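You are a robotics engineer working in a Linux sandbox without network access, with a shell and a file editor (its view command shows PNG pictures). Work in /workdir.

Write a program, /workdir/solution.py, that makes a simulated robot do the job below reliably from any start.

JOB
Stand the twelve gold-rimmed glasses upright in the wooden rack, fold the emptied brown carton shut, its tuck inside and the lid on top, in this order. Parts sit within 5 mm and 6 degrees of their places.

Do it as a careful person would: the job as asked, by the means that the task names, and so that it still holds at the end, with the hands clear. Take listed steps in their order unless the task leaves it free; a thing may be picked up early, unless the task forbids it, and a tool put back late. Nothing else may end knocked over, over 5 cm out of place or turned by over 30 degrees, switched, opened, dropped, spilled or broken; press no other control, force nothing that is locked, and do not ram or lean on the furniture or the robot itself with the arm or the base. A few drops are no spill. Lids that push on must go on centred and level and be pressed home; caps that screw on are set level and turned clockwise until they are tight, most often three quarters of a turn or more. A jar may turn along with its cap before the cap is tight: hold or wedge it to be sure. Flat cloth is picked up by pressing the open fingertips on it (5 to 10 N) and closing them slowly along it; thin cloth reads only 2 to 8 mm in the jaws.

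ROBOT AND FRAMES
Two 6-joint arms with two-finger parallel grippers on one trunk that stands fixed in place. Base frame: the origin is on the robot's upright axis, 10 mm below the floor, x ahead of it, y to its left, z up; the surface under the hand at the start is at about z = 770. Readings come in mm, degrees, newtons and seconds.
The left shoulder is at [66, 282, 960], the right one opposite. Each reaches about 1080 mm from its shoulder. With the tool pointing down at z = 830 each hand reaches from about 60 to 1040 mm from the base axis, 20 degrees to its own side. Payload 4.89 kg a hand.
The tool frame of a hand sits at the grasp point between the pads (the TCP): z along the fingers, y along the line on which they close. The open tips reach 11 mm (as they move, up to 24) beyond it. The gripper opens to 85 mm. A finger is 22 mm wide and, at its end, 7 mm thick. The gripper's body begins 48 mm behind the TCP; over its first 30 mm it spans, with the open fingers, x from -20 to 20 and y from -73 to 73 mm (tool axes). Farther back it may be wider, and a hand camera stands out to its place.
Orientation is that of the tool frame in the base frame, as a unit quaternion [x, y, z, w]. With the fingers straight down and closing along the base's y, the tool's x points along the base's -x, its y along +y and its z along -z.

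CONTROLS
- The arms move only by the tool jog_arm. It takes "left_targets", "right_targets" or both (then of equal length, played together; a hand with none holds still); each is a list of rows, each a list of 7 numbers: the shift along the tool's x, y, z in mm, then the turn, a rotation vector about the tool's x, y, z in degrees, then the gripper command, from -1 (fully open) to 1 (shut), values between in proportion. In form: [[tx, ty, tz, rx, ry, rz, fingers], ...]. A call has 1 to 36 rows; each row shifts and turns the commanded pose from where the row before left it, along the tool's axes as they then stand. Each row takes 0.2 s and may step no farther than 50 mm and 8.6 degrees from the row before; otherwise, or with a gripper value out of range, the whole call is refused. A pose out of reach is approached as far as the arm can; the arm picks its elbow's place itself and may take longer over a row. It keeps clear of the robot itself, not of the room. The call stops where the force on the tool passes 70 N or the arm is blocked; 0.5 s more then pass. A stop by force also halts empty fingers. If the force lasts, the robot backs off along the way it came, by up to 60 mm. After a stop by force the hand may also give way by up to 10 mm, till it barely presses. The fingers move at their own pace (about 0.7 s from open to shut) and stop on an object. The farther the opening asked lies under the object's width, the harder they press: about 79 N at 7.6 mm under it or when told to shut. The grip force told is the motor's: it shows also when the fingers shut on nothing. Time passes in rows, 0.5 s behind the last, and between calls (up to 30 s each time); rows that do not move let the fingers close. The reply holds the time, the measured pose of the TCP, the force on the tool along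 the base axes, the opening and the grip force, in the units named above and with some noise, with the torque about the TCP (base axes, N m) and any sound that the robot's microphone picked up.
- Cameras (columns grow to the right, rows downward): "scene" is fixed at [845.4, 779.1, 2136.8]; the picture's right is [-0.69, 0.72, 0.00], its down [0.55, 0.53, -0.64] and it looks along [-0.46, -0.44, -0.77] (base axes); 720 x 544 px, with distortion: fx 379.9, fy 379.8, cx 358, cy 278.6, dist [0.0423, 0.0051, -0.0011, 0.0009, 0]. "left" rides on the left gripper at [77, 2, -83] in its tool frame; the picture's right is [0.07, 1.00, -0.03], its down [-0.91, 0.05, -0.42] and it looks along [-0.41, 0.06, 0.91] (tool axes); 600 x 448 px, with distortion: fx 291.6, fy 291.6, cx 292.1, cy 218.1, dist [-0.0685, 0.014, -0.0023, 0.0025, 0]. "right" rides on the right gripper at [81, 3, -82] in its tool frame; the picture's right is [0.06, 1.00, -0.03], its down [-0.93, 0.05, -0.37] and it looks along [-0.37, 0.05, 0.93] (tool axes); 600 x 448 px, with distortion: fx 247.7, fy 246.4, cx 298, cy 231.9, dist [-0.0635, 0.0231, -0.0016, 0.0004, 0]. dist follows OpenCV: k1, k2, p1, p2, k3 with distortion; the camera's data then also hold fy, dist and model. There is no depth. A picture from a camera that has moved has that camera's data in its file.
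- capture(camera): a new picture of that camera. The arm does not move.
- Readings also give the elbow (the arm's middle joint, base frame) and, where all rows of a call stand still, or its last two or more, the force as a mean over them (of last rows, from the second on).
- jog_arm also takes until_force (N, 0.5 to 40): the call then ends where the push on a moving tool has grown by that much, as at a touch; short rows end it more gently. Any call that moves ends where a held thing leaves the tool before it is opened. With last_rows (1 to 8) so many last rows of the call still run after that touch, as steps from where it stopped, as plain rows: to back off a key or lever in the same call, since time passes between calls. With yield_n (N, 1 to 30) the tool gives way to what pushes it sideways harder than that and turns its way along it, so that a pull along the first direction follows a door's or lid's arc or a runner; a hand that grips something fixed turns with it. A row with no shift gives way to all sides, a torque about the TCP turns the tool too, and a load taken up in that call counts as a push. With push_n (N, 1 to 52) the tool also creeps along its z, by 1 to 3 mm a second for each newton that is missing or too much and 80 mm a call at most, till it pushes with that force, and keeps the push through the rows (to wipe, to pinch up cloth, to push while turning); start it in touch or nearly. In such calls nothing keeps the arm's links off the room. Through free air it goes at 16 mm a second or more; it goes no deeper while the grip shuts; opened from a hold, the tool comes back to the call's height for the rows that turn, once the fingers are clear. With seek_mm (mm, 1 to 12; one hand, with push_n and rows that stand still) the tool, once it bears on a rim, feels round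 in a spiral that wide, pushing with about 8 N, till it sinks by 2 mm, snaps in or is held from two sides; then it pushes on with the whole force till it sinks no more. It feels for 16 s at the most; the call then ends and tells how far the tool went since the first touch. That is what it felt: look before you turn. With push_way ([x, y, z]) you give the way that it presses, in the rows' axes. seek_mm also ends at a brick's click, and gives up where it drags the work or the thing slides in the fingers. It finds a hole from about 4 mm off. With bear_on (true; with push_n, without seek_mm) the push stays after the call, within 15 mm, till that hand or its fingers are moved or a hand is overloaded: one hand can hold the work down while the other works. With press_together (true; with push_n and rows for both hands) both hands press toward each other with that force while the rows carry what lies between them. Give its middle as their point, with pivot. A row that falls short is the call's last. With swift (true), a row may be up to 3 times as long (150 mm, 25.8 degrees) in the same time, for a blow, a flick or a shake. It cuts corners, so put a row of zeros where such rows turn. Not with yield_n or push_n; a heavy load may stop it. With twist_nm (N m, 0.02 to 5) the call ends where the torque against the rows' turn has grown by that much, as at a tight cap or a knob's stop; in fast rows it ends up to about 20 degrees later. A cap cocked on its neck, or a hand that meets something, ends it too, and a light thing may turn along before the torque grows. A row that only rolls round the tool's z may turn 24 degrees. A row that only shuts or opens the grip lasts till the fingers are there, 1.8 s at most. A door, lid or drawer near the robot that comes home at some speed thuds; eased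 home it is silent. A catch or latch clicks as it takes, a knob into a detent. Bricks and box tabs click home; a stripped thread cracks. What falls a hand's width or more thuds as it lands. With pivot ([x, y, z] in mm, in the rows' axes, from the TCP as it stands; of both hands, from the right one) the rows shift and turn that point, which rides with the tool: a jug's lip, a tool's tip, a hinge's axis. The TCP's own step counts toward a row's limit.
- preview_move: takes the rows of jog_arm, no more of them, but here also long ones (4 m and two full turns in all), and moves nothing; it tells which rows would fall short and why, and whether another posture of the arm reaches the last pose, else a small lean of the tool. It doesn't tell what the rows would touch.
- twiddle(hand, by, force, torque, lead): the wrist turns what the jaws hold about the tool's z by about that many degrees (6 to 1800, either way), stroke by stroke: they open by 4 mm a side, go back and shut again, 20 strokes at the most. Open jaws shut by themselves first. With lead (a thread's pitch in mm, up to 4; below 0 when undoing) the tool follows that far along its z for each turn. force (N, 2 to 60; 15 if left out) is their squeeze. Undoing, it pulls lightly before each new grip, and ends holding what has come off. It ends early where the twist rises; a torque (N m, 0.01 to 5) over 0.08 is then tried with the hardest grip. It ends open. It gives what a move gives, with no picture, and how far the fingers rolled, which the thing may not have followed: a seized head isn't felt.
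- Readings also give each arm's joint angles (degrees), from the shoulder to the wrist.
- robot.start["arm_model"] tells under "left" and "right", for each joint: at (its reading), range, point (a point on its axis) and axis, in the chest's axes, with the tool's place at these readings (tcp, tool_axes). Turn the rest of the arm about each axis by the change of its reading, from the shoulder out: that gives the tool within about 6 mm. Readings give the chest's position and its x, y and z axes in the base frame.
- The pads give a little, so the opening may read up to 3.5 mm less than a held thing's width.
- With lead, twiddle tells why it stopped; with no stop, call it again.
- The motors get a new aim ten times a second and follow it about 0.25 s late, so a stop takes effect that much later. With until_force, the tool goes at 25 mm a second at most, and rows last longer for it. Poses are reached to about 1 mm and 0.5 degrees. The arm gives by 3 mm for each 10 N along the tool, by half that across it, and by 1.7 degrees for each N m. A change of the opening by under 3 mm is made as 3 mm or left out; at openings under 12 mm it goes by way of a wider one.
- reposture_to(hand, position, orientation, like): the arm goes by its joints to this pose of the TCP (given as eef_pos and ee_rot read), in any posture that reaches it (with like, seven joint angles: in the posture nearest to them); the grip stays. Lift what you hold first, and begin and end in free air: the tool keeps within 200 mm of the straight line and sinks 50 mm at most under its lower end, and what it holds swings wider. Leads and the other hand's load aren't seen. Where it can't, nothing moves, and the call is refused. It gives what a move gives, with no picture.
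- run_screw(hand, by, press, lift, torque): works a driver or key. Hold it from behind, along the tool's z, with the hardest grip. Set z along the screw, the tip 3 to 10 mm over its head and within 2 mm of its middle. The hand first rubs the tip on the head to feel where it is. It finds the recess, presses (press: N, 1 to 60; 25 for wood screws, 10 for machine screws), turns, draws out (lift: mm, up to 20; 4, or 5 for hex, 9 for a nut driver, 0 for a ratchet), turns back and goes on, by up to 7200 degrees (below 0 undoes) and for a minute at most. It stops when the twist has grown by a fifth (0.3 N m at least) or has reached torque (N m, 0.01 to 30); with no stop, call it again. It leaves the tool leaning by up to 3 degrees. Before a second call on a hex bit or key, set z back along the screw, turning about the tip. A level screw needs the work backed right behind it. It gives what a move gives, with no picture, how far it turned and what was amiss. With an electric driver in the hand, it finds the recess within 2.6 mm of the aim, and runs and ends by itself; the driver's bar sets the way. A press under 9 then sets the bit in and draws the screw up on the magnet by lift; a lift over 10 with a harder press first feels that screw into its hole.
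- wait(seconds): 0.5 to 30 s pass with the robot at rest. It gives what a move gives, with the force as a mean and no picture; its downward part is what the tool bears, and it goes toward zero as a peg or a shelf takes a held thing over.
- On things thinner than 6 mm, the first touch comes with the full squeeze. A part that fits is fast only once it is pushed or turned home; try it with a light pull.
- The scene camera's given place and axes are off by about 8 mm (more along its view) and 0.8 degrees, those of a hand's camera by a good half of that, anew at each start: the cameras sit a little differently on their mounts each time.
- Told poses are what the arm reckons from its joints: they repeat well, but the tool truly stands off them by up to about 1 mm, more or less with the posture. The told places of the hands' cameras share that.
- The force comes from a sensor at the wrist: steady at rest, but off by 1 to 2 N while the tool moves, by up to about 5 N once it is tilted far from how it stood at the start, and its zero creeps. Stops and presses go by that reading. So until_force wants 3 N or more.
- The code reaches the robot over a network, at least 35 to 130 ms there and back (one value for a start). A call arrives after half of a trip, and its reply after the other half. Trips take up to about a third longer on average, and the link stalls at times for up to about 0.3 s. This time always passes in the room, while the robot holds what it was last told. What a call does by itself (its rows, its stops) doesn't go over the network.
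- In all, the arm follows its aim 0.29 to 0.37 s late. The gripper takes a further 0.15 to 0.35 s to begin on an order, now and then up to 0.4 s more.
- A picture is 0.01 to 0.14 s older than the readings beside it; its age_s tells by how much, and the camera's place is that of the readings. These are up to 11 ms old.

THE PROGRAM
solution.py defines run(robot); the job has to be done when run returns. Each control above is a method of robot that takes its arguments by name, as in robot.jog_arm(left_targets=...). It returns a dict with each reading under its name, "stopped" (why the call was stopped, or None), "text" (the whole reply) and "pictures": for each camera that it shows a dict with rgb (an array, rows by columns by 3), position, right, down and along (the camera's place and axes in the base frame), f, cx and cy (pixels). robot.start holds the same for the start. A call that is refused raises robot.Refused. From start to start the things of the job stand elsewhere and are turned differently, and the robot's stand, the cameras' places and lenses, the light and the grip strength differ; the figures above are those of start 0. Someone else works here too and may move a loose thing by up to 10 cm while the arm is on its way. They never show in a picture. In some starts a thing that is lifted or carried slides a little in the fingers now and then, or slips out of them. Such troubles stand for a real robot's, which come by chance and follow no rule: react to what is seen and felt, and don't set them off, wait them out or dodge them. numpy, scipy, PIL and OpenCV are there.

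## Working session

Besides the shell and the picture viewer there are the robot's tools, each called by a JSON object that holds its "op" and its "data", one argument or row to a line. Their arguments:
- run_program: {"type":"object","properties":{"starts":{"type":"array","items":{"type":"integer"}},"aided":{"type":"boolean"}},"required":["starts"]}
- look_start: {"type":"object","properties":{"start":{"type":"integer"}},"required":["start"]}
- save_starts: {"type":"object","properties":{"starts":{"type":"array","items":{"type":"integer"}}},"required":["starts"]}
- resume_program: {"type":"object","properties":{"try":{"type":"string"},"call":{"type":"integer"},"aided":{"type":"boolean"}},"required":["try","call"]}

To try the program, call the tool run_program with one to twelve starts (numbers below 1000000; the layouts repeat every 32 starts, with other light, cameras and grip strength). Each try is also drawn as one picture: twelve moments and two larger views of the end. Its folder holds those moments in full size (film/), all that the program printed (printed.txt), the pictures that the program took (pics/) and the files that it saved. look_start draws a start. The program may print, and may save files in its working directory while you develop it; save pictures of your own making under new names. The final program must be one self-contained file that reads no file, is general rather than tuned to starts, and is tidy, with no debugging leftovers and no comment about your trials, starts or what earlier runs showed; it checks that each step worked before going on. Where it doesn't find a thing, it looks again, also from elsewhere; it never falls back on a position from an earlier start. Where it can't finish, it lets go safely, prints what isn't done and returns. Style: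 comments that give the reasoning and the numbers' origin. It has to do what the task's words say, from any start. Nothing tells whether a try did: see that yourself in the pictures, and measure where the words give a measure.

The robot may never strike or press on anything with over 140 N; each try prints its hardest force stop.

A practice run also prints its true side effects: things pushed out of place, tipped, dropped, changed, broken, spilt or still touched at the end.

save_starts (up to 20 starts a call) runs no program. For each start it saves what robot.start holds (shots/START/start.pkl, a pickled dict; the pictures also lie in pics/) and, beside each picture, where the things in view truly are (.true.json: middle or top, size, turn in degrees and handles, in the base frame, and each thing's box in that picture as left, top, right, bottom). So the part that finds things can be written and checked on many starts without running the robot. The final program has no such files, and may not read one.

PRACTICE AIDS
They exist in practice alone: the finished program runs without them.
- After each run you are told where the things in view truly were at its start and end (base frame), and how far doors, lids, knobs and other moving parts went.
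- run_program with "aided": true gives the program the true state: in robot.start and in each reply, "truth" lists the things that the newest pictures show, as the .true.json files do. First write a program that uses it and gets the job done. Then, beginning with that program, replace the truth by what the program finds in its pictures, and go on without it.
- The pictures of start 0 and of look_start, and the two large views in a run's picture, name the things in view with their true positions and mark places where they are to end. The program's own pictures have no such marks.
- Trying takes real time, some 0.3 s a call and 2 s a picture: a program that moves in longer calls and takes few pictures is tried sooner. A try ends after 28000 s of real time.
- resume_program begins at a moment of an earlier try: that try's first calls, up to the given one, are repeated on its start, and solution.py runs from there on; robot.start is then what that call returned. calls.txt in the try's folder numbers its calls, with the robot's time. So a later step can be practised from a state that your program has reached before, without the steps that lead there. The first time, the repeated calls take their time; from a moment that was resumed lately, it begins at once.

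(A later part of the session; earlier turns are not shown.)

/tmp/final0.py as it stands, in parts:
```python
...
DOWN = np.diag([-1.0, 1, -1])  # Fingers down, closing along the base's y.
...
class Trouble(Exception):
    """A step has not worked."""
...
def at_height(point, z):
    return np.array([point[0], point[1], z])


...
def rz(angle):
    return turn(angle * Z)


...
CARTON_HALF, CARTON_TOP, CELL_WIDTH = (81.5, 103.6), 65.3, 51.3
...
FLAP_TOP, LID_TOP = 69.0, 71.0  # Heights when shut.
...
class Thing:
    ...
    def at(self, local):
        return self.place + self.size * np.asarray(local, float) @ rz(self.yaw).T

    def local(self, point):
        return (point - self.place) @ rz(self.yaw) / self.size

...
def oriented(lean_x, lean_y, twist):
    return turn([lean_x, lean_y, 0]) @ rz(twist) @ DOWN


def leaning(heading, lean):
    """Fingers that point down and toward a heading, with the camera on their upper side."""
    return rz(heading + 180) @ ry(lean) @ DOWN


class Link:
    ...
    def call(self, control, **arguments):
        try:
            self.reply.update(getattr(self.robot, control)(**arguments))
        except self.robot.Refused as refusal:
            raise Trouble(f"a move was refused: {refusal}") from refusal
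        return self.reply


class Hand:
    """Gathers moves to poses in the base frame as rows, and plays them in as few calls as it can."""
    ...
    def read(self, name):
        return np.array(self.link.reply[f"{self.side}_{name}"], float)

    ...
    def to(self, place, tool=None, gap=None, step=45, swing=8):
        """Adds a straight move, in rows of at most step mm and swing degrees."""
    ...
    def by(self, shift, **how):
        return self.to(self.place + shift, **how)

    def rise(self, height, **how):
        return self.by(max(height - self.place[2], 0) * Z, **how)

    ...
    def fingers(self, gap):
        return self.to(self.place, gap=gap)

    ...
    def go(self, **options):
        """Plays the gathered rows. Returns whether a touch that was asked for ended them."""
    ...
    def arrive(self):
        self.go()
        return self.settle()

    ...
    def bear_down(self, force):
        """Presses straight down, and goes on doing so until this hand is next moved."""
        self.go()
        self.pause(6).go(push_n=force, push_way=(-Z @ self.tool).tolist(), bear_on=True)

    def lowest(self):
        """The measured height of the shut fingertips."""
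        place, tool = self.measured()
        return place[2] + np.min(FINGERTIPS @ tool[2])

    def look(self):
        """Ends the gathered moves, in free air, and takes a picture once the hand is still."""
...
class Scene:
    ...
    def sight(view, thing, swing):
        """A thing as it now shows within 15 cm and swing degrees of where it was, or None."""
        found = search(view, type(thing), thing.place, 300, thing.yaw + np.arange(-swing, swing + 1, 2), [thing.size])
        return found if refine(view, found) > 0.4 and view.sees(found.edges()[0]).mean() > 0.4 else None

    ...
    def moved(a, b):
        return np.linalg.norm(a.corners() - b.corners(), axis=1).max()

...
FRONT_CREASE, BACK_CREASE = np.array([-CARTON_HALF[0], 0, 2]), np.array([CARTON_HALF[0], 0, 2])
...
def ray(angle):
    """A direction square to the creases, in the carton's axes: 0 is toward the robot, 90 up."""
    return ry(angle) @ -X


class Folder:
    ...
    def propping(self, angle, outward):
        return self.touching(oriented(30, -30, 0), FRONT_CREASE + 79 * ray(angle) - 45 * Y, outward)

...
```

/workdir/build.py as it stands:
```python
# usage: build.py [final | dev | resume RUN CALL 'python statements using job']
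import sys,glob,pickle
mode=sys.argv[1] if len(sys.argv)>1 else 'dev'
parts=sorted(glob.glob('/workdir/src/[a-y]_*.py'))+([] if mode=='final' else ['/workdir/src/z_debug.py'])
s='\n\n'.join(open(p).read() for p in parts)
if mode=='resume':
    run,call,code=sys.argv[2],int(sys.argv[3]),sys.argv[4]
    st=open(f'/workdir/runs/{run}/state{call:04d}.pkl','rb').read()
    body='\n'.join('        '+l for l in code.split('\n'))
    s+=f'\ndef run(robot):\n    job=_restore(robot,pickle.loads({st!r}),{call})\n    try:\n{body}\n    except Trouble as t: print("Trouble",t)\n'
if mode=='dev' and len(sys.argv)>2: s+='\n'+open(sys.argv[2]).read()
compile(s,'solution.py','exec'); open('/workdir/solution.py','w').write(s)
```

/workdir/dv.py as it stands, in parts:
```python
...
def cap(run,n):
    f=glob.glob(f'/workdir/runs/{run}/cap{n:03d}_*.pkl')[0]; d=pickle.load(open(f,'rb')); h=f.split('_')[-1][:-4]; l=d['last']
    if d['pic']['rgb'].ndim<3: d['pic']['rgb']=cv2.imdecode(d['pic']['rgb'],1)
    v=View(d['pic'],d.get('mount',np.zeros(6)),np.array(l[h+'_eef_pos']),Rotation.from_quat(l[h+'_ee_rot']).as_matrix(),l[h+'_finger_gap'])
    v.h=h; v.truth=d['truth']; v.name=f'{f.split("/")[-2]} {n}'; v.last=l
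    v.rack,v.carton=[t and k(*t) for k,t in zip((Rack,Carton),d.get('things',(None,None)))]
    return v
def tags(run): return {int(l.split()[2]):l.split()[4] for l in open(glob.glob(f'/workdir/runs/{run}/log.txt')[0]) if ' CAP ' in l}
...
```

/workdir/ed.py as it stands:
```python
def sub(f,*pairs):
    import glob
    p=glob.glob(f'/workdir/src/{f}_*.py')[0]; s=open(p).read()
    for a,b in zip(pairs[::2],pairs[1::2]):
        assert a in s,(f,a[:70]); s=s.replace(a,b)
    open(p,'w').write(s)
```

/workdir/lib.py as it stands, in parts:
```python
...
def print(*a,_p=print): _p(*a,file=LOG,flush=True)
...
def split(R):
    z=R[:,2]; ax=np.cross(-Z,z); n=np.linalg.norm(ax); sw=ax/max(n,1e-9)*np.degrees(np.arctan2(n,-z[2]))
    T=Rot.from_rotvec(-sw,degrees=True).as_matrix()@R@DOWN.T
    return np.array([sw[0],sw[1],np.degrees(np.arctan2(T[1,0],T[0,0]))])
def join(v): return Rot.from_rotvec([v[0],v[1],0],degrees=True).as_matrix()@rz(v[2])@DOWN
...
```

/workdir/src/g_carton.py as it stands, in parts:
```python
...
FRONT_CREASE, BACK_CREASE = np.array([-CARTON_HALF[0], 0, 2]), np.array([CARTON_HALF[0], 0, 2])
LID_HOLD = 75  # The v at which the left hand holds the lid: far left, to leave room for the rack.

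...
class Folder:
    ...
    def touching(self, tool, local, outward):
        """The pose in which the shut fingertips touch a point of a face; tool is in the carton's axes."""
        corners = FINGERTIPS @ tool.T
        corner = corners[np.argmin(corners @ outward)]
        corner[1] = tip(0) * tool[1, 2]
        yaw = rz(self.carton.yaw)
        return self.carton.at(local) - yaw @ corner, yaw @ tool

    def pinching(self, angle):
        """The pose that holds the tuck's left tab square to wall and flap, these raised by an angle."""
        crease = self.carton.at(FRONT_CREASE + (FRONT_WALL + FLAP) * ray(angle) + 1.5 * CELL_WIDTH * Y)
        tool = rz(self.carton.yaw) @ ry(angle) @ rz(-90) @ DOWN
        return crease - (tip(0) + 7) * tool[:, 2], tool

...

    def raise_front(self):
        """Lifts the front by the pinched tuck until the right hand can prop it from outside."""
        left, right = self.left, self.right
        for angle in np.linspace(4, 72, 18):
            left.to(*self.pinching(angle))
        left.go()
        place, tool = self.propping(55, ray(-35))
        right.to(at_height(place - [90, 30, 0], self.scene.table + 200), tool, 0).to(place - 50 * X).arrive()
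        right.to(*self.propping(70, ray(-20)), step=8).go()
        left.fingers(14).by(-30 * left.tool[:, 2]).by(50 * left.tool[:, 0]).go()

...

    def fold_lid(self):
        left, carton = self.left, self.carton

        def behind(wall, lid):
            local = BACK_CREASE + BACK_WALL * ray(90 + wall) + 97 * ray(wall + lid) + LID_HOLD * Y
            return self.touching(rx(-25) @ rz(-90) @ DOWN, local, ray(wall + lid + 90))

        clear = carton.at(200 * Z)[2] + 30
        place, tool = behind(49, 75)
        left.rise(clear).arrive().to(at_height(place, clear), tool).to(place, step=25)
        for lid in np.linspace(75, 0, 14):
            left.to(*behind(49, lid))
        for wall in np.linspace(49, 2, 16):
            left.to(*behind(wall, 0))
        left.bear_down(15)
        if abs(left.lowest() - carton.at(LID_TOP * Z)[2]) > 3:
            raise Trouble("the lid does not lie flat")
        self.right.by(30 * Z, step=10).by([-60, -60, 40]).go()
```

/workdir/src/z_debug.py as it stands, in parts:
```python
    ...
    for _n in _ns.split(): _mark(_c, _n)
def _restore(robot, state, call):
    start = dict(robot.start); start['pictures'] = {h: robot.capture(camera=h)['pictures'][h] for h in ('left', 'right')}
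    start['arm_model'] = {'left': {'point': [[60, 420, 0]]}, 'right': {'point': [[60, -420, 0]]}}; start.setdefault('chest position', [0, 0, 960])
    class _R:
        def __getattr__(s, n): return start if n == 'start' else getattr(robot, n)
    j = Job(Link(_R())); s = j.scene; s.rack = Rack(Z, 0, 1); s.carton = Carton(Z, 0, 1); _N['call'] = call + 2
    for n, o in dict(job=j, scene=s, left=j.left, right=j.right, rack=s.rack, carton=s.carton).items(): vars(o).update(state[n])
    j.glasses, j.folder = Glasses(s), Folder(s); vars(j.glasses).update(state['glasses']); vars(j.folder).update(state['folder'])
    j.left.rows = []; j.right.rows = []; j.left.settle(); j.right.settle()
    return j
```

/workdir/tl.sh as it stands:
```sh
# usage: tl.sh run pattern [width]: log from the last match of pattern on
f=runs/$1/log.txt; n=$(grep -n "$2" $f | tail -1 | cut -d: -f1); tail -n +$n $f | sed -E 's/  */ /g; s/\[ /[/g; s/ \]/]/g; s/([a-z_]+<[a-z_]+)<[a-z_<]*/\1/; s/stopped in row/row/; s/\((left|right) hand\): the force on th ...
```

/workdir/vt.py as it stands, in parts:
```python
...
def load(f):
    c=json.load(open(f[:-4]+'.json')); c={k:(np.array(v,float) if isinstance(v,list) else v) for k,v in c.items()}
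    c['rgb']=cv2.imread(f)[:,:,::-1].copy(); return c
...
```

View /workdir/v/a.png

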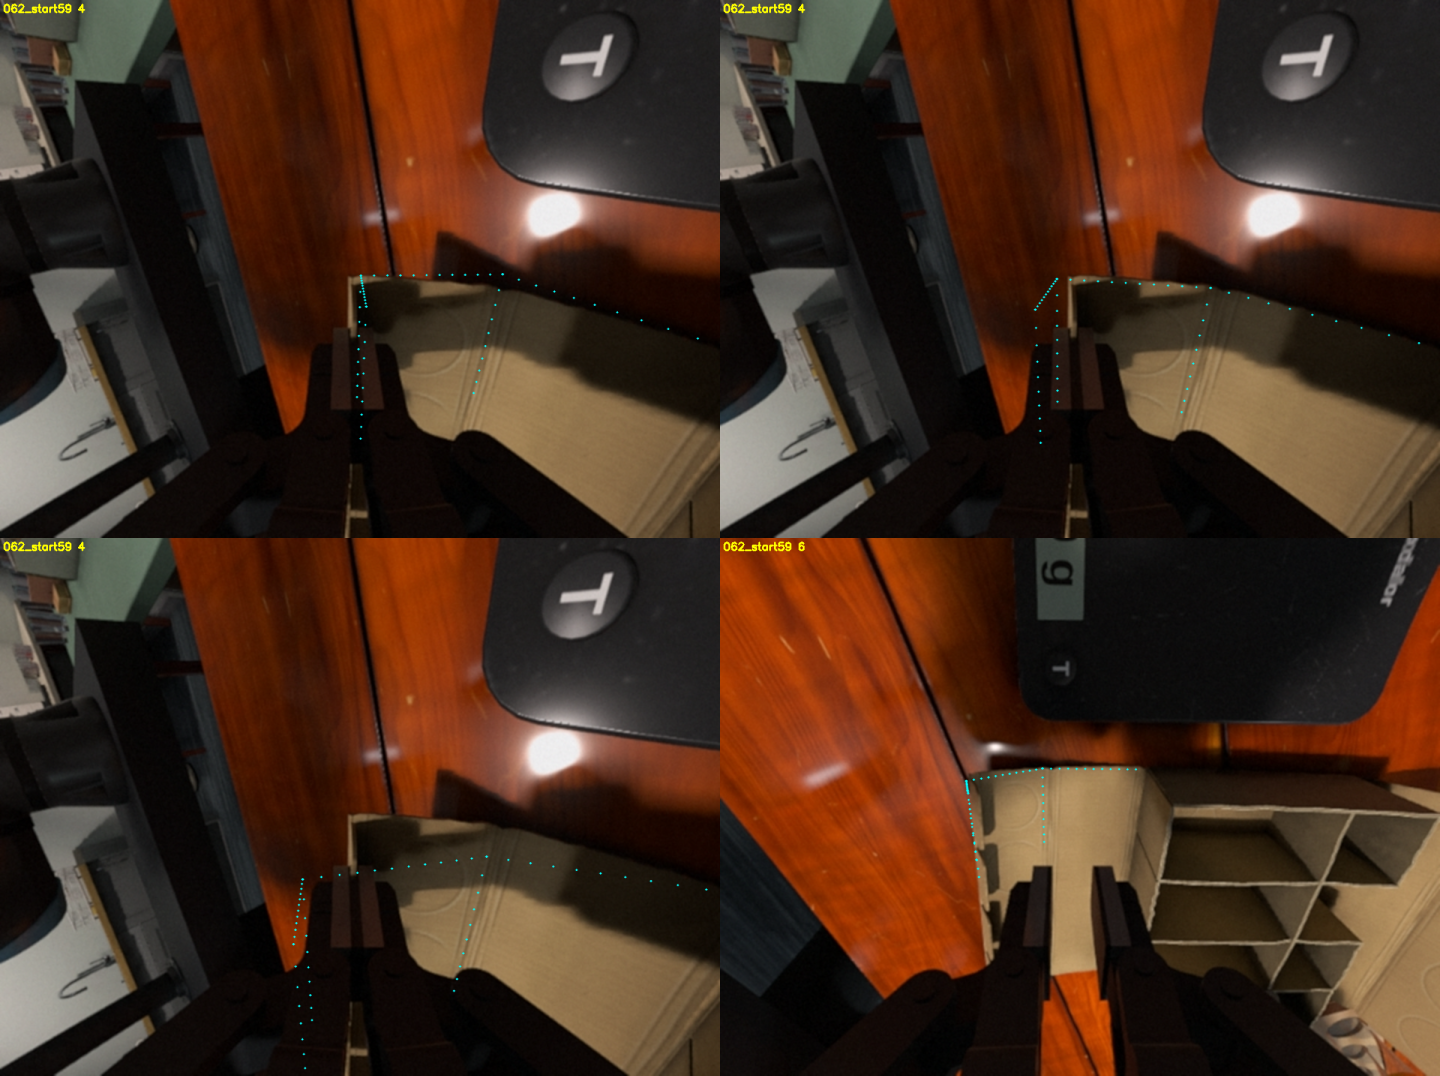

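```bash
cd /workdir && sh tl.sh 061_start59 "== fold " 200; ls runs/061_start59/film runs/061_start62/film; ls runs/061_start59/pics | tail -5; cat kin.py | head -60; python3 - <<'E'
import pickle
d=pickle.load(open('shots/0/start.pkl','rb')); print(d['arm_model']['left'])
E
grep -l "tflap\|top flap" e*.py | head -40; head -c 600 e33.py
```

```text
== fold () after call 255
c256 l t584 look<approach [691.7 182.8 938.7] e [0.4 -0.3 -0.7] F [0.2 0.1 -0.5] gap 40.3 
c257 CAP 57 left look<approach fwall=90.0 stuck=40.1
 fit carton[788.8 88.6 753.3] -22.8 0.980 q1.00 seen0.84
c258 l t586 arrive<pull [637.3 233.9 816.5] e [0.4 -0.3 0.] F [1. -0.1 -0.2] gap 40.3 
c259 l t589 grip<pull [637.1 234.2 787.5] e [0.2 0. 1.] F [0.6 0. 1.8] gap 1.6 
c260 l t593 pull<fold [493.5 276.1 792.2] e [-0.2 0.1 -0.3] F [0.5 -0.3 -0.5] gap 1.6 
== raise_front () after call 260
c261 l t597 raise_front<fold [595.6 233.9 879.] e [1.9 -0.1 3.3] F [-3.1 4.3 10.1] gap 1.6 
c262 r t601 arrive<raise_front [436.5 135.7 828.8] e [-2.8 -0. 0.8] F [-0.1 -1.8 -0.2] gap 0.0 
c263 r t603 raise_front<fold [506.3 128.9 837.6] e [0.5 0.1 0.3] F [-0.6 -1.8 -0.3] gap 0.0 
c264 l t606 raise_front<fold [640. 269.6 884.9] e [0.6 0.6 -0.1] F [-3.6 3.3 2.] gap 14.1 
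== fold_flap () after call 264
c265 l t609 look<fold_flap [646.1 185.2 949.5] e [0.7 0.2 0.3] F [0.8 0.2 -0.6] gap 1.6 
c266 CAP 58 left look<fold_flap stuck=-20.0 tflap=107.8
 fit carton[774.2 73. 753.3] -27.9 0.980 q0.24 seen0.97
!! TROUBLE fold_flap Trouble('the carton was lost from sight while folding')
runs/061_start59/film:
00_0s.png
01_24s.png
02_56s.png
03_82s.png
04_107s.png
05_137s.png
06_186s.png
07_231s.png
08_290s.png
09_370s.png
10_488s.png
11_609s.png

runs/061_start62/film:
00_0s.png
01_25s.png
02_59s.png
03_87s.png
04_115s.png
05_149s.png
06_198s.png
07_252s.png
08_315s.png
09_393s.png
10_518s.png
11_636s.png
299_right.png
303_left.json
303_left.png
312_left.json
312_left.png
class Kin:
    def __init__(s,start,h):
        m=start['arm_model'][h]; k=[0,1,3,4,5,6]
        s.at=np.radians(m['at'])[k]; s.rng=np.array(m['range'])[k]; s.pt=np.array(m['point'])[k]+start['chest position']; s.ax=np.array([unit(m['axis'][i]) for i in k])
        s.tcp=np.array(m['tcp'])+start['chest position']; s.R=Rot.from_matrix(np.array(m['tool_axes']).T).as_matrix()
    def fk(s,q):
        R=np.eye(3);t=np.zeros(3);P=[];A=[]
        Rs=Rot.from_rotvec(s.ax*(np.radians(q)-s.at)[:,None]).as_matrix()
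        for i in range(6):
            P.append(R@s.pt[i]+t);A.append(R@s.ax[i])
            t=t+R@(s.pt[i]-Rs[i]@s.pt[i]);R=R@Rs[i]
        return R@s.tcp+t,R@s.R,np.array(P),np.array(A)
    def ik(s,p,R,q):
        q=np.array(q,float)
        for it in range(60):
            x,Q,P,A=s.fk(q)
            e=np.r_[(p-x)/300,Rot.from_matrix(R@Q.T).as_rotvec()]
            if np.linalg.norm(e)<1e-3: return q,True
            J=np.vstack([np.cross(A,x-P).T/300,A.T])
            dq=np.degrees(np.linalg.solve(J.T@J+1e-3*np.eye(6),J.T@e))
            q+=dq*min(1,15/np.abs(dq).max()); q[2]=max(q[2],2)
        return q,False
{'at': [-2.7, 5.55, 0.0, 94.35, 99.76, 90.03, -2.64], 'range': [[-170.0, 170.0], [-95.0, 112.0], [0.0, 0.0], [2.0, 164.0], [-66.0, 273.0], [-170.0, 170.0], [-175.0, 175.0]], 'point': [[60.0, 420.0, 0.0], [66.5, 282.2, 0.0], [66.5, 282.2, 0.0], [101.4, 414.9, 423.0], [487.1, 433.2, 355.6], [493.1, 306.3, 355.6], [592.8, 311.1, 255.4]], 'axis': [[0.0, 0.0, -1.0], [-0.0472, 0.9989, 0.0], [0.0, 0.0, 0.0], [-0.0472, 0.9989, 0.0], [0.0472, -0.9989, 0.0], [0.9989, 0.0472, -0.0024], [0.0024, -0.0005, 1.0]], 'slides': [False, False, False, False, False, False, False], 'tcp': [592.4, 311.1, 113.3], 'tool_axes': [[-1.0, -0.0011, 0.0024], [-0.0011, 1.0, 0.0005], [-0.0024, 0.0005, -1.0]]}
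yaw=1.; C=np.array([638,163,769.])
def run(robot):
    b=Bot(robot); b.g={L:1,Rt:1}
    RR=rz(yaw)@join([30,-30,0]); RL=rz(yaw-90)@DOWN
    b.go(Rt,[on(RR,F0+79*e(88),[-1,0],-35)],step=3)
    p=b.cmd[L][0]
    b.go(L,[(p+80*Z,RL),(P(-76,77,121+24+10),RL,G(16))]); sync(b,L); hinge(b,(L,),True)
    for z in (112,104,96): b.go(L,[(P(-76,77,z+24),RL)],step=3); hinge(b,(L,),True)
    b.still(L,1,G(TG)); hinge(b,(L,),True); b.still(L,1,G(22))
    b.go(L,[(P(-76,77,160),RL),(P(53,51.3,160),RL,1),(P(53,51.3,65+24+2),RL)]); b.still(L,5,push_n=8,bear_on=True); hinge(b,(L,Rt),True)
    b.go(Rt,[on(RR,F0+
```

View /workdir/runs/061_start62/film.png

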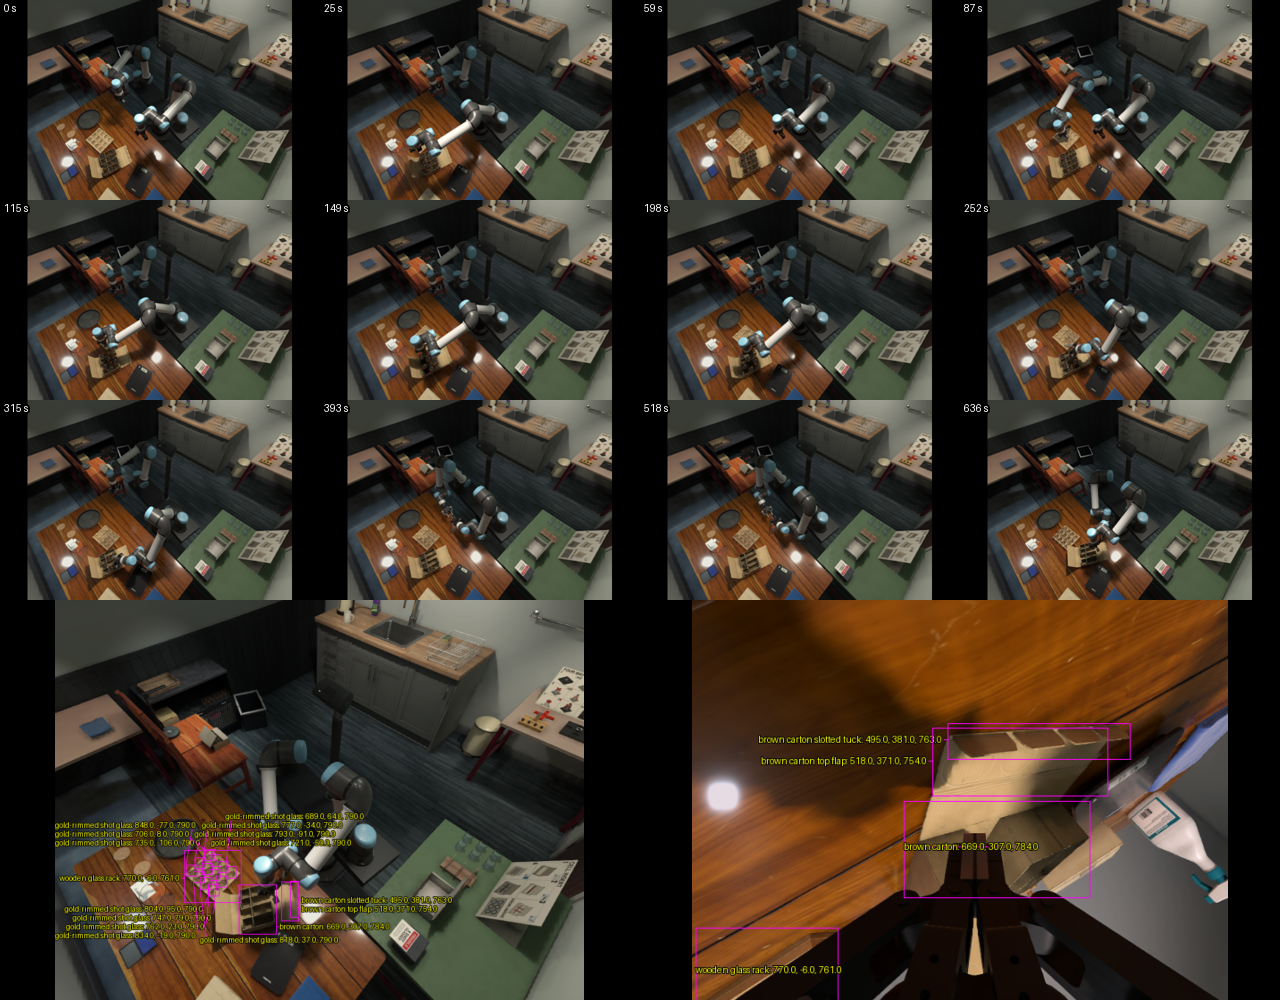

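```bash
cd /workdir && python3 - <<'E'
from ed import sub
sub('g','np.linspace(4, 72, 18)','np.linspace(4, 56, 14)',
 'self.propping(55, ray(-35))','self.propping(46, ray(-44))',
 'self.propping(70, ray(-20))','self.propping(54, ray(-36))',
 'left.fingers(14).by(-30 * left.tool[:, 2]).by(50 * left.tool[:, 0]).go()','left.fingers(14).by(-35 * left.tool[:, 2], step=12).go()',
 'oriented(30, -30, 0), FRONT_CREASE + 79','oriented(28, min(-30, 0.3 * angle - 57), 0), FRONT_CREASE + 79',
 '''        left.to(carton.at([-20, 130, 200]), rz(carton.yaw) @ across, 0)
        view = left.to(carton.at([-20, CELL_WIDTH, 200])).look()''','''        view = left.to(carton.at([-20, CELL_WIDTH, 200]), rz(carton.yaw) @ across, 0).look()''',
 '''np.linspace(70, 110, 14):
            right.to(*self.propping(angle, -X), step=6)''','''np.linspace(54, 110, 20):
            right.to(*self.propping(angle, ray(min(angle - 90, 0))), step=6)''')
sub('b','FLAP_TOP, LID_TOP = 69.0, 71.0','FLAP_TOP, LID_TOP = 71.0, 71.0')
sub('g','(LID_TOP * Z)[2]) > 3','(LID_TOP * Z)[2]) > 6')
sub('z',"""f"{t['name'].split()[-2][0]}{t['name'].split()[-1]}={t['now']}" for t in r.get('truth', []) if 'now' in t and 'brown' in t['name']""",
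 """(f"{t['name'].split()[-2][0]}{t['name'].split()[-1]}={t['now']}" if 'now' in t else f"C{t['centre']}{t['yaw']}/{t['tilt']}".replace('.0','').replace(' ','')) for t in r.get('truth', []) if t['name'].startswith('brown')""")
E
python3 build.py resume 061_start59 255 '
g0=Hand.go
def go(s,**k):
    had=bool(s.rows); r=g0(s,**k)
    if had and watch: s.link.call("capture",camera="right"); s.link.call("capture",camera="left")
    return r
Hand.go=go; watch=True
job.fold(); watch=False
job.weigh_down()'
```

```text
(no output)
```

{"op": "resume_program", "data": {
  "try": "061_start59",
  "call": 255,
  "aided": true
}}

```text
start 59: the program ran to its end; ended at 608 s after 31 calls; force stops 0; side effects: dozen carton flap is still touched; picture: runs/063_start59/film.png
truly, at the start (base frame, mm): wooden glass rack middle [696.0, -190.0, 762.0], turned -86.0 degrees; gold-rimmed shot glass middle [863.0, 127.0, 786.0], turned -115.0 degrees; gold-rimmed shot glass middle [842.0, 82.0, 786.0], turned -115.0 degrees; gold-rimmed shot glass middle [820.0, 36.0, 786.0], turned -115.0 degrees; gold-rimmed shot glass middle [799.0, -9.0, 786.0], turned -115.0 degrees; gold-rimmed shot glass middle [817.0, 150.0, 786.0], turned -115.0 degrees; gold-rimmed shot glass middle [795.0, 104.0, 786.0], turned -115.0 degrees; gold-rimmed shot glass middle [774.0, 58.0, 786.0], turned -115.0 degrees; gold-rimmed shot glass middle [752.0, 13.0, 786.0], turned -115.0 degrees; gold-rimmed shot glass middle [770.0, 172.0, 786.0], turned -115.0 degrees; gold-rimmed shot glass middle [748.0, 126.0, 786.0], turned -115.0 degrees; gold-rimmed shot glass middle [727.0, 81.0, 786.0], turned -115.0 degrees; gold-rimmed shot glass middle [705.0, 35.0, 786.0], turned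 -115.0 degrees; brown carton middle [784.0, 81.0, 785.0], turned -115.0 degrees; kitchen scale tare button middle [601.0, 347.0, 772.0], slid to -0.0 (shut 0.0, open 2.0); brown carton slotted tuck middle [613.0, 162.0, 765.0], turned to 40.0 degrees (shut 0.0, open 80.0)
truly, at the end (base frame, mm): wooden glass rack middle [696.0, -190.0, 762.0], turned -86.0 degrees; gold-rimmed shot glass middle [750.0, -95.0, 793.0], turned -114.0 degrees; gold-rimmed shot glass middle [640.0, -285.0, 792.0], turned 52.0 degrees; gold-rimmed shot glass middle [636.0, -223.0, 792.0], turned -115.0 degrees; gold-rimmed shot glass middle [701.0, -282.0, 792.0], turned 59.0 degrees; gold-rimmed shot glass middle [697.0, -220.0, 792.0], turned 55.0 degrees; gold-rimmed shot glass middle [632.0, -163.0, 792.0], turned -115.0 degrees; gold-rimmed shot glass middle [762.0, -278.0, 793.0], turned 58.0 degrees; gold-rimmed shot glass middle [694.0, -159.0, 793.0], turned -114.0 degrees; gold-rimmed shot glass middle [629.0, -102.0, 792.0], turned -115.0 degrees; gold-rimmed shot glass middle [757.0, -217.0, 792.0], turned 53.0 degrees; gold-rimmed shot glass middle [690.0, -98.0, 793.0], turned -115.0 degrees; gold-rimmed shot glass middle [755.0, -156.0, 792.0], turned 55.0 degrees; brown carton middle [687.0, 113.0, 805.0], turned -112.0 degrees; brown carton slotted tuck middle [516.0, 183.0, 845.0], turned to 27.7 degrees (shut 0.0, open 80.0); brown carton top flap middle [530.0, 177.0, 828.0], turned to 81.0 degrees (shut 0.0, open 100.0)
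truly, parts that move: kitchen scale tare button slides from 0 (shut) to 2 (open) mm: -0 at the start, -0 to -0 on the way, -0 at the end; brown carton slotted tuck turns from 0 (shut) to 80 (open) degrees: 40 at the start, 0.8 to 40.1 on the way, 27.7 at the end; brown carton front wall turns from 0 (shut) to 90 (open) degrees: 90 at the start, 90 to 90 on the way, 90 at the end; brown carton top flap turns from 0 (shut) to 100 (open) degrees: 88.4 at the start, 81 to 91.2 on the way, 81 at the end
Trouble the carton was lost from sight while folding
```

```bash
cd /workdir && sh tl.sh 063_start59 "== fold " 200; python3 dv.py .75 3 063_start59 7 8 9 10 11 12 13 15 18
```

```text
== fold () after call 257
c258 l t584 look<approach [691.2 182.8 939.1] e [-0.1 -0.3 -0.3] F [0.1 0.2 -0.1] gap 40.3 
c259 CAP 1 right look<approach C[788,89,785]-113/0 fwall=90.0 stuck=40.1
c260 CAP 2 left look<approach C[788,89,785]-113/0 fwall=90.0 stuck=40.1
c261 CAP 3 left look<approach C[788,89,785]-113/0 fwall=90.0 stuck=40.1
 fit carton[788.8 88.7 753.3] -22.8 0.980 q1.00 seen0.85
c262 l t586 arrive<pull [636.7 234.4 816.4] e [-0.3 0. -0.1] F [0.7 -0.3 -0.2] gap 40.3 
c263 CAP 4 right arrive<pull C[788,89,785]-113/0 stuck=40.1 tflap=88.4
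c264 CAP 5 left arrive<pull C[788,89,785]-113/0 stuck=40.1 tflap=88.4
c265 l t589 grip<pull [637.9 234. 787.3] e [0.9 -0.4 0.8] F [0.7 -0.2 2.2] gap 1.6 
c266 CAP 6 right grip<pull C[789,89,785]-112/0 stuck=1.4 tflap=91.2
c267 CAP 7 left grip<pull C[789,89,785]-112/0 stuck=1.4 tflap=91.2
c268 l t593 pull<fold [494.2 275.7 793.] e [0.5 -0.4 0.5] F [0.7 -0.1 -0.7] gap 1.6 
c269 CAP 8 right pull<fold C[644,130,786]-113/0 stuck=0.8 tflap=89.2
c270 CAP 9 left pull<fold C[644,130,786]-113/0 stuck=0.8 tflap=89.2
== raise_front () after call 270
c271 l t597 raise_front<fold [564.4 246.4 869.7] e [1.1 -0.4 0.4] F [-2.3 2.6 1.5] gap 1.6 
c272 CAP 10 right raise_front<fold C[686,113,809]-113/18 stuck=28.1 tflap=81.8
c273 CAP 11 left raise_front<fold C[686,113,809]-113/18 stuck=28.1 tflap=81.8
c274 r t601 arrive<raise_front [429.1 141.6 816.4] e [0.4 -0. 0.6] F [-0.2 -3. -0.5] gap 0.0 
c275 CAP 12 right arrive<raise_front C[686,113,809]-113/18 stuck=27.9 tflap=81.7
c276 CAP 13 left arrive<raise_front C[686,113,809]-113/18 stuck=27.9 tflap=81.7
c277 r t603 raise_front<fold [486.7 138.5 823.7] e [0.1 0.3 -0.] F [-0.6 -2.9 -1.2] gap 0.0 
c278 CAP 14 right raise_front<fold C[686,113,808]-113/18 tflap=81.6 stuck=27.8
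c279 CAP 15 left raise_front<fold C[686,113,808]-113/18 tflap=81.6 stuck=27.8
c280 l t605 raise_front<fold [591.4 235. 889.3] e [1.3 -0.6 0.4] F [-1.9 2.7 1.5] gap 14.1 
c281 CAP 16 right raise_front<fold C[685,114,805]-112/15 stuck=27.7 tflap=81.1
c282 CAP 17 left raise_front<fold C[685,114,805]-112/15 stuck=27.7 tflap=81.1
== fold_flap () after call 282
c283 l t608 look<fold_flap [647.3 185. 949.6] e [2. -0.1 0.4] F [0. 0.2 -0.5] gap 0.0 
c284 CAP 18 right look<fold_flap C[687,113,805]-112/15 stuck=27.7 tflap=81.0
c285 CAP 19 left look<fold_flap C[687,113,805]-112/15 stuck=27.7 tflap=81.0
c286 CAP 20 left look<fold_flap C[687,113,805]-112/15 stuck=27.7 tflap=81.0
 fit carton[697.8 106.9 753.3] -21.5 0.980 q0.34 seen0.86
!! TROUBLE fold_flap Trouble('the carton was lost from sight while folding')
```

View /workdir/v/a.png

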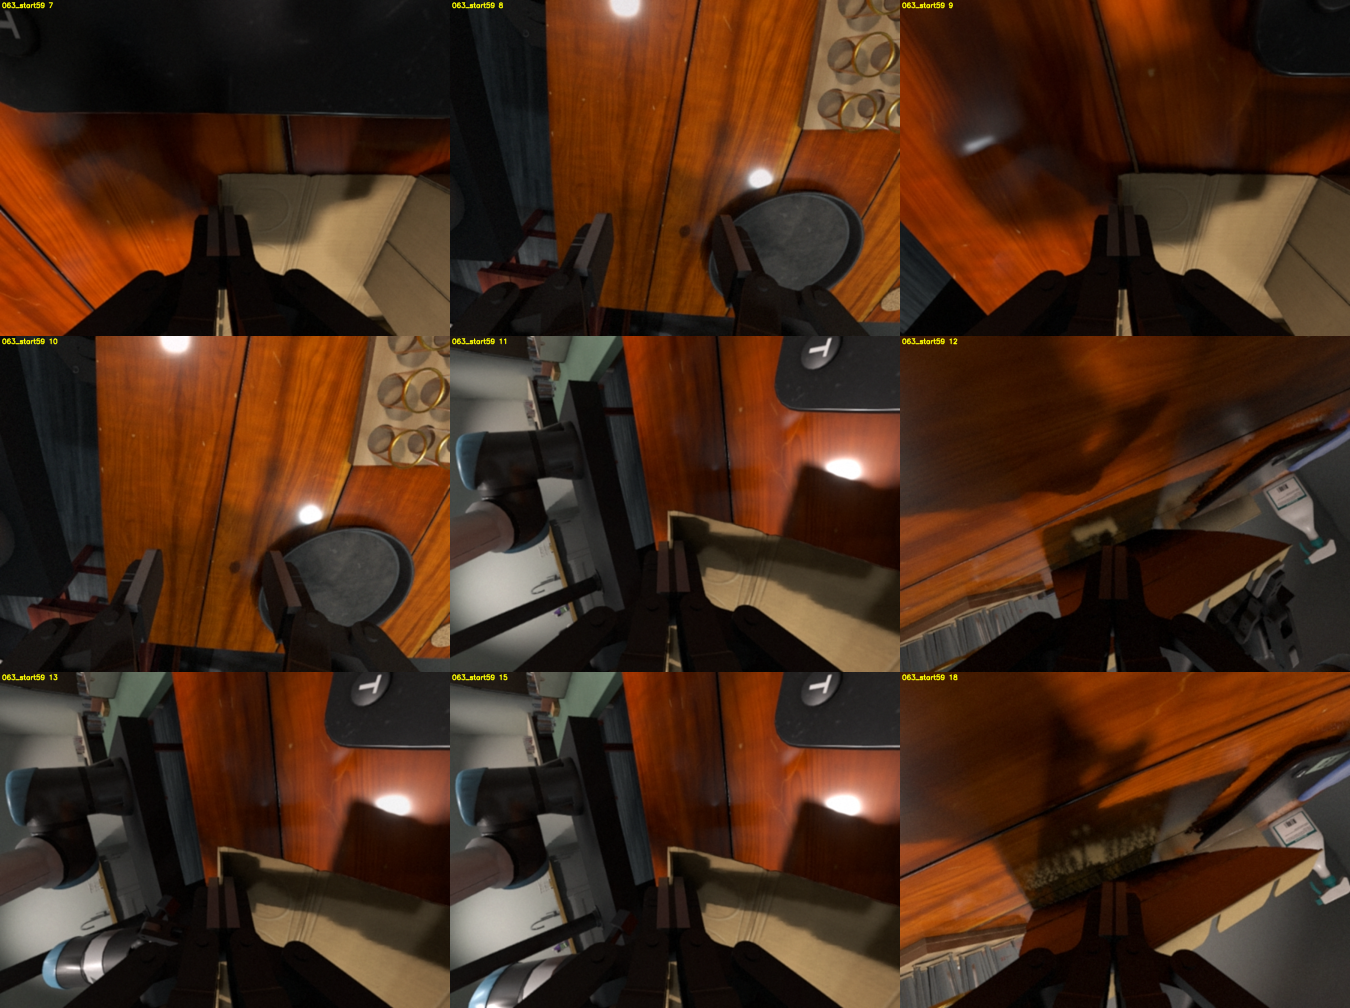

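```bash
cd /workdir && python3 build.py resume 061_start59 255 '
f,s,L,R=job.folder,job.scene,job.left,job.right; c=s.carton
def see(): L.go(); L.link.call("capture",camera="left")
f.pull(lambda: 140*rz(c.yaw)@-X)
def pin(a,b,t):
    crease=c.at(FRONT_CREASE+FRONT_WALL*ray(a)+FLAP*ray(a+b)+1.5*CELL_WIDTH*Y); tool=rz(c.yaw)@ry(t)@rz(-90)@DOWN
    return crease-31*tool[:,2],tool
L.to(*pin(3,0,-12)); see(); L.fingers(24); see(); L.to(*pin(3,0,3)).grip(0); see()
T=rx(35)@DOWN
v=R.to(*f.touching(T,[26,-100,170],Z),0).look(); s.sight(v,c,10)
R.to(*f.touching(T,[26,-51,69],Z),step=20); R.bear_down(10)
for k in np.linspace(.1,1,12): L.to(*pin(30*k,25*k,50*k))
see(); L.link.call("capture",camera="right")
R.by(60*Z).go(); see(); L.link.call("capture",camera="right")
L.fingers(14).by(-30*L.tool[:,2]); see()
L.to(c.at([-130,100,170]),rz(c.yaw-90)@DOWN).pause(10).look(); L.link.call("capture",camera="right")
'
```

```text
(no output)
```

{"op": "resume_program", "data": {
  "try": "061_start59",
  "call": 255,
  "aided": true
}}

```text
start 59: the program ran to its end; ended at 615 s after 28 calls; force stops 0; side effects: none; picture: runs/064_start59/film.png
truly, at the start (base frame, mm): wooden glass rack middle [696.0, -190.0, 762.0], turned -86.0 degrees; gold-rimmed shot glass middle [863.0, 127.0, 786.0], turned -115.0 degrees; gold-rimmed shot glass middle [842.0, 82.0, 786.0], turned -115.0 degrees; gold-rimmed shot glass middle [820.0, 36.0, 786.0], turned -115.0 degrees; gold-rimmed shot glass middle [799.0, -9.0, 786.0], turned -115.0 degrees; gold-rimmed shot glass middle [817.0, 150.0, 786.0], turned -115.0 degrees; gold-rimmed shot glass middle [795.0, 104.0, 786.0], turned -115.0 degrees; gold-rimmed shot glass middle [774.0, 58.0, 786.0], turned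 -115.0 degrees; gold-rimmed shot glass middle [752.0, 13.0, 786.0], turned -115.0 degrees; gold-rimmed shot glass middle [770.0, 172.0, 786.0], turned -115.0 degrees; gold-rimmed shot glass middle [748.0, 126.0, 786.0], turned -115.0 degrees; gold-rimmed shot glass middle [727.0, 81.0, 786.0], turned -115.0 degrees; gold-rimmed shot glass middle [705.0, 35.0, 786.0], turned -115.0 degrees; brown carton middle [784.0, 81.0, 785.0], turned -115.0 degrees; kitchen scale tare button middle [601.0, 347.0, 772.0], slid to -0.0 (shut 0.0, open 2.0); brown carton slotted tuck middle [613.0, 162.0, 765.0], turned to 40.0 degrees (shut 0.0, open 80.0)
truly, at the end (base frame, mm): wooden glass rack middle [696.0, -190.0, 762.0], turned -86.0 degrees; gold-rimmed shot glass middle [750.0, -95.0, 793.0], turned -114.0 degrees; gold-rimmed shot glass middle [640.0, -285.0, 792.0], turned 52.0 degrees; gold-rimmed shot glass middle [636.0, -223.0, 792.0], turned -115.0 degrees; gold-rimmed shot glass middle [701.0, -282.0, 792.0], turned 59.0 degrees; gold-rimmed shot glass middle [697.0, -220.0, 792.0], turned 55.0 degrees; gold-rimmed shot glass middle [632.0, -163.0, 792.0], turned -115.0 degrees; gold-rimmed shot glass middle [762.0, -278.0, 793.0], turned 58.0 degrees; gold-rimmed shot glass middle [694.0, -159.0, 793.0], turned -114.0 degrees; gold-rimmed shot glass middle [629.0, -102.0, 792.0], turned -115.0 degrees; gold-rimmed shot glass middle [757.0, -217.0, 792.0], turned 53.0 degrees; gold-rimmed shot glass middle [690.0, -98.0, 793.0], turned -115.0 degrees; gold-rimmed shot glass middle [755.0, -156.0, 792.0], turned 55.0 degrees; brown carton middle [660.0, 142.0, 785.0], turned -113.0 degrees; brown carton lid middle [798.0, 84.0, 857.0], turned to 60.6 degrees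 (shut 0.0, open 100.0); brown carton back wall middle [757.0, 101.0, 777.0], turned to 48.1 degrees (shut 0.0, open 90.0)
truly, parts that move: kitchen scale tare button slides from 0 (shut) to 2 (open) mm: -0 at the start, -0 to -0 on the way, -0 at the end; brown carton slotted tuck turns from 0 (shut) to 80 (open) degrees: 40 at the start, -13.3 to 40.1 on the way, 9.8 at the end; brown carton front wall turns from 0 (shut) to 90 (open) degrees: 90 at the start, 90 to 90 on the way, 90 at the end; brown carton top flap turns from 0 (shut) to 100 (open) degrees: 88.4 at the start, 84.6 to 91.2 on the way, 84.6 at the end; brown carton lid turns from 0 (shut) to 100 (open) degrees: 60.6 at the start, 60.6 to 60.6 on the way, 60.6 at the end; brown carton back wall turns from 0 (shut) to 90 (open) degrees: 48.1 at the start, 48.1 to 48.1 on the way, 48.1 at the end
```

```bash
cd /workdir && sh tl.sh 064_start59 "c258" 200; cat > hp.py <<'E'
# hinge pivots of a run's captures, in the carton's axes
from dv import *
for n in sorted(tags(sys.argv[1])):
    if len(sys.argv)>2 and n<int(sys.argv[2]): continue
    v=cap(sys.argv[1],n)
    print(n,v.h[0],' '.join(f"{t['name'].split()[-1]} {t['now']} {np.round(v.carton.local(np.array(t['pivot']))[::2])}" for t in v.truth if t['name'].startswith('brown') and 'now' in t))
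E
python3 hp.py 064_start59
```

```text
c258 l t584 look<approach [691.4 182.7 939.1] e [0.1 -0.4 -0.3] F [0.3 0.2 -0.5] gap 40.3 
c259 CAP 1 left look<approach C[788,89,785]-113/0 fwall=90.0 stuck=40.1
 fit carton[788.9 88.8 753.3] -22.8 0.980 q1.00 seen0.84
c260 l t586 arrive<pull [637.1 234.9 816.3] e [0.1 0.5 -0.2] F [0.8 -0.2 -0.1] gap 40.3 
c261 l t589 grip<pull [637.2 233.7 787.1] e [0.2 -0.7 0.6] F [0.4 0.1 2.1] gap 1.6 
c262 l t593 pull [509.5 287.6 792.4] e [-0.1 -0.3 -0.1] F [0.7 -0.3 -0.2] gap 1.6 
c263 l t594 see [502. 290.8 791.6] e [-0.2 -0.3 -0.] F [0.4 -0.4 -0.9] gap 1.6 
c264 CAP 2 left see C[660,143,786]-113/0 stuck=-13.2 tflap=89.7
c265 l t595 see [501.9 290.7 791.6] e [-0.3 -0.4 -0.] F [0.3 -0.6 -1.] gap 24.0 
c266 CAP 3 left see C[660,142,785]-113/0 stuck=-13.3 tflap=89.7
c267 l t598 grip [509.7 287.3 792.3] e [0.1 -0.6 0.] F [0.1 0. -0.2] gap 1.6 
c268 CAP 4 left see C[659,143,785]-113/0 stuck=3.6 tflap=90.2
c269 r t601 look [629.7 34.1 943.2] e [-0.1 -0.2 0.] F [-0.4 -0.3 0.8] gap 0.0 
c270 CAP 5 right look C[659,143,785]-113/0 stuck=3.3 tflap=90.3
 fit carton[659.6 143.4 753.3] -22.7 0.980 q1.00 seen0.99
c271 r t603 bear_down [648.9 79.2 844.7] e [0.5 0.7 0.5] F [-0.7 -0.3 0.8] gap 0.0 
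c272 r t605 bear_down [648.6 79.4 836.7] e [0.2 0.9 -7.5] F [-0.8 2.2 8.6] gap 0.0 
c273 l t608 see [557.7 267.5 850.2] e [-0.5 0. 0.2] F [-1.8 3.3 1.4] gap 1.6 
c274 CAP 6 left see C[661,143,785]-112/0 stuck=9.3 tflap=85.0
c275 CAP 7 right C[661,143,785]-112/0 stuck=9.3 tflap=85.0
c276 r t609 [648.2 78.3 891.4] e [-0.2 -0.2 -12.8] F [-1. -1.3 1.] gap 0.0 
c277 CAP 8 left see C[660,142,786]-113/0 stuck=9.8 tflap=84.6
c278 CAP 9 right C[660,142,786]-113/0 stuck=9.8 tflap=84.6
c279 l t611 see [579.5 258.1 869.2] e [0.1 -0.5 -0.1] F [-1.7 2.2 1.2] gap 14.1 
c280 CAP 10 left see C[660,142,785]-113/0 fwall=90.0
c281 l t615 look [580.1 282.7 920.1] e [-0.3 0. 0.3] F [0. 0. -0.8] gap 14.1 
c282 CAP 11 left look C[660,142,785]-113/0 clid=60.6 bwall=48.1
c283 CAP 12 right C[660,142,785]-113/0 clid=60.6 bwall=48.1
1 l wall 90.0 [-82.   2.] tuck 40.1 [-200.    3.]
2 l tuck -13.2 [-200.    5.] flap 89.7 [-147.    4.]
3 l tuck -13.3 [-200.    2.] flap 89.7 [-147.    2.]
4 l tuck 3.6 [-201.    2.] flap 90.2 [-148.    2.]
5 r tuck 3.3 [-201.    2.] flap 90.3 [-148.    2.]
6 l tuck 9.3 [-175.   74.] flap 85.0 [-135.   40.]
7 r tuck 9.3 [-175.   74.] flap 85.0 [-134.   40.]
8 l tuck 9.8 [-176.   74.] flap 84.6 [-135.   41.]
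9 r tuck 9.8 [-176.   74.] flap 84.6 [-135.   41.]
10 l wall 90.0 [-80.   2.]
11 l lid 60.6 [133.  47.] wall 48.1 [82.  2.]
12 r lid 60.6 [133.  47.] wall 48.1 [82.  2.]
```

```bash
cd /workdir && python3 - <<'E'
p='src/g_carton.py'; s=open(p).read()
a=s.index('    def raise_front'); b=s.index('    def fold_lid')
s=s[:a]+'''    def pin(self, hand, v, tool):
        """Holds the carton down where two dividers cross; empty, it tips sooner than its creases bend."""
        found = self.scene.sight(hand.to(*self.touching(tool, [0, v, 180], Z), 0).look(), self.carton, 10)
        if not found or self.scene.moved(found, self.carton) > 15:
            raise Trouble("the carton did not stay in place")
        self.carton.place, self.carton.yaw = found.place, found.yaw
        hand.to(*self.touching(tool, [26, v, CARTON_TOP + 30], Z)).by(-27 * self.size * Z, step=15)
        hand.bear_down(10)

    def propping(self, angle, clear=0):
        """The right fingertips under the front, raised by an angle; they flatten with it.

        They begin 19 mm from the flap's end and slide to 13 mm past its crease, so the wall rises first.
        """
        radius, lean = (np.interp(angle, (RAISED, 75), ends) for ends in ((100, 79), (58, 42)))
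        outward = ray(min(angle - 90, 0))
        return self.touching(leaning(38, lean), FRONT_CREASE + radius * ray(angle) + clear * outward - 45 * Y, outward)

    def raise_front(self):
        """Lifts the front by the pinched tuck until the right hand can prop it from below."""
        left, right = self.left, self.right
        self.pin(right, -CELL_WIDTH, leaning(70, 30))
        for angle in np.linspace(4, RAISED, 9):
            left.to(*self.pinching(angle))
        left.go()
        place, tool = self.propping(RAISED, 10)
        before = place + 55 * rz(self.carton.yaw) @ ray(RAISED)
        clear = self.carton.at(130 * Z)[2] + 25
        right.rise(clear).to(at_height(before, clear), tool).to(before).arrive()
        right.to(place, tool, step=15).to(*self.propping(RAISED, 1), step=5).go()
        left.fingers(14).by(-35 * left.tool[:, 2], step=12).go()

    def fold_flap(self):
        right, carton = self.right, self.carton
        self.pin(self.left, CELL_WIDTH, rz(-90) @ DOWN)
        for angle in np.linspace(RAISED, 110, 26):
            right.to(*self.propping(angle), step=6)
        for local in ([-50, -45, 78], [-50, -45, 72], [-67, -45, 71]):
            right.to(*self.touching(leaning(38, 42), local, Z), step=4)
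        right.bear_down(15)
        if abs(right.lowest() - carton.at(FLAP_TOP * Z)[2]) > 4:
            raise Trouble("the flap does not lie flat")

'''+s[b:]
s=s.replace('LID_HOLD = 75','RAISED = 35  # The front is let go at this angle, where its spring is too weak to tip the carton.\nLID_HOLD = 75')
open(p,'w').write(s)
from ed import sub
sub('z','def _restore','''def watch():
    g0 = Hand.go
    def go(s, **k):
        had = bool(s.rows); r = g0(s, **k)
        if had and watch.on: s.link.call("capture", camera="right"); s.link.call("capture", camera="left")
        return r
    Hand.go = go; watch.on = True
def _restore''')
E
python3 build.py resume 061_start59 255 '
watch()
job.fold(); watch.on=False
job.weigh_down()'
```

```text
(no output)
```

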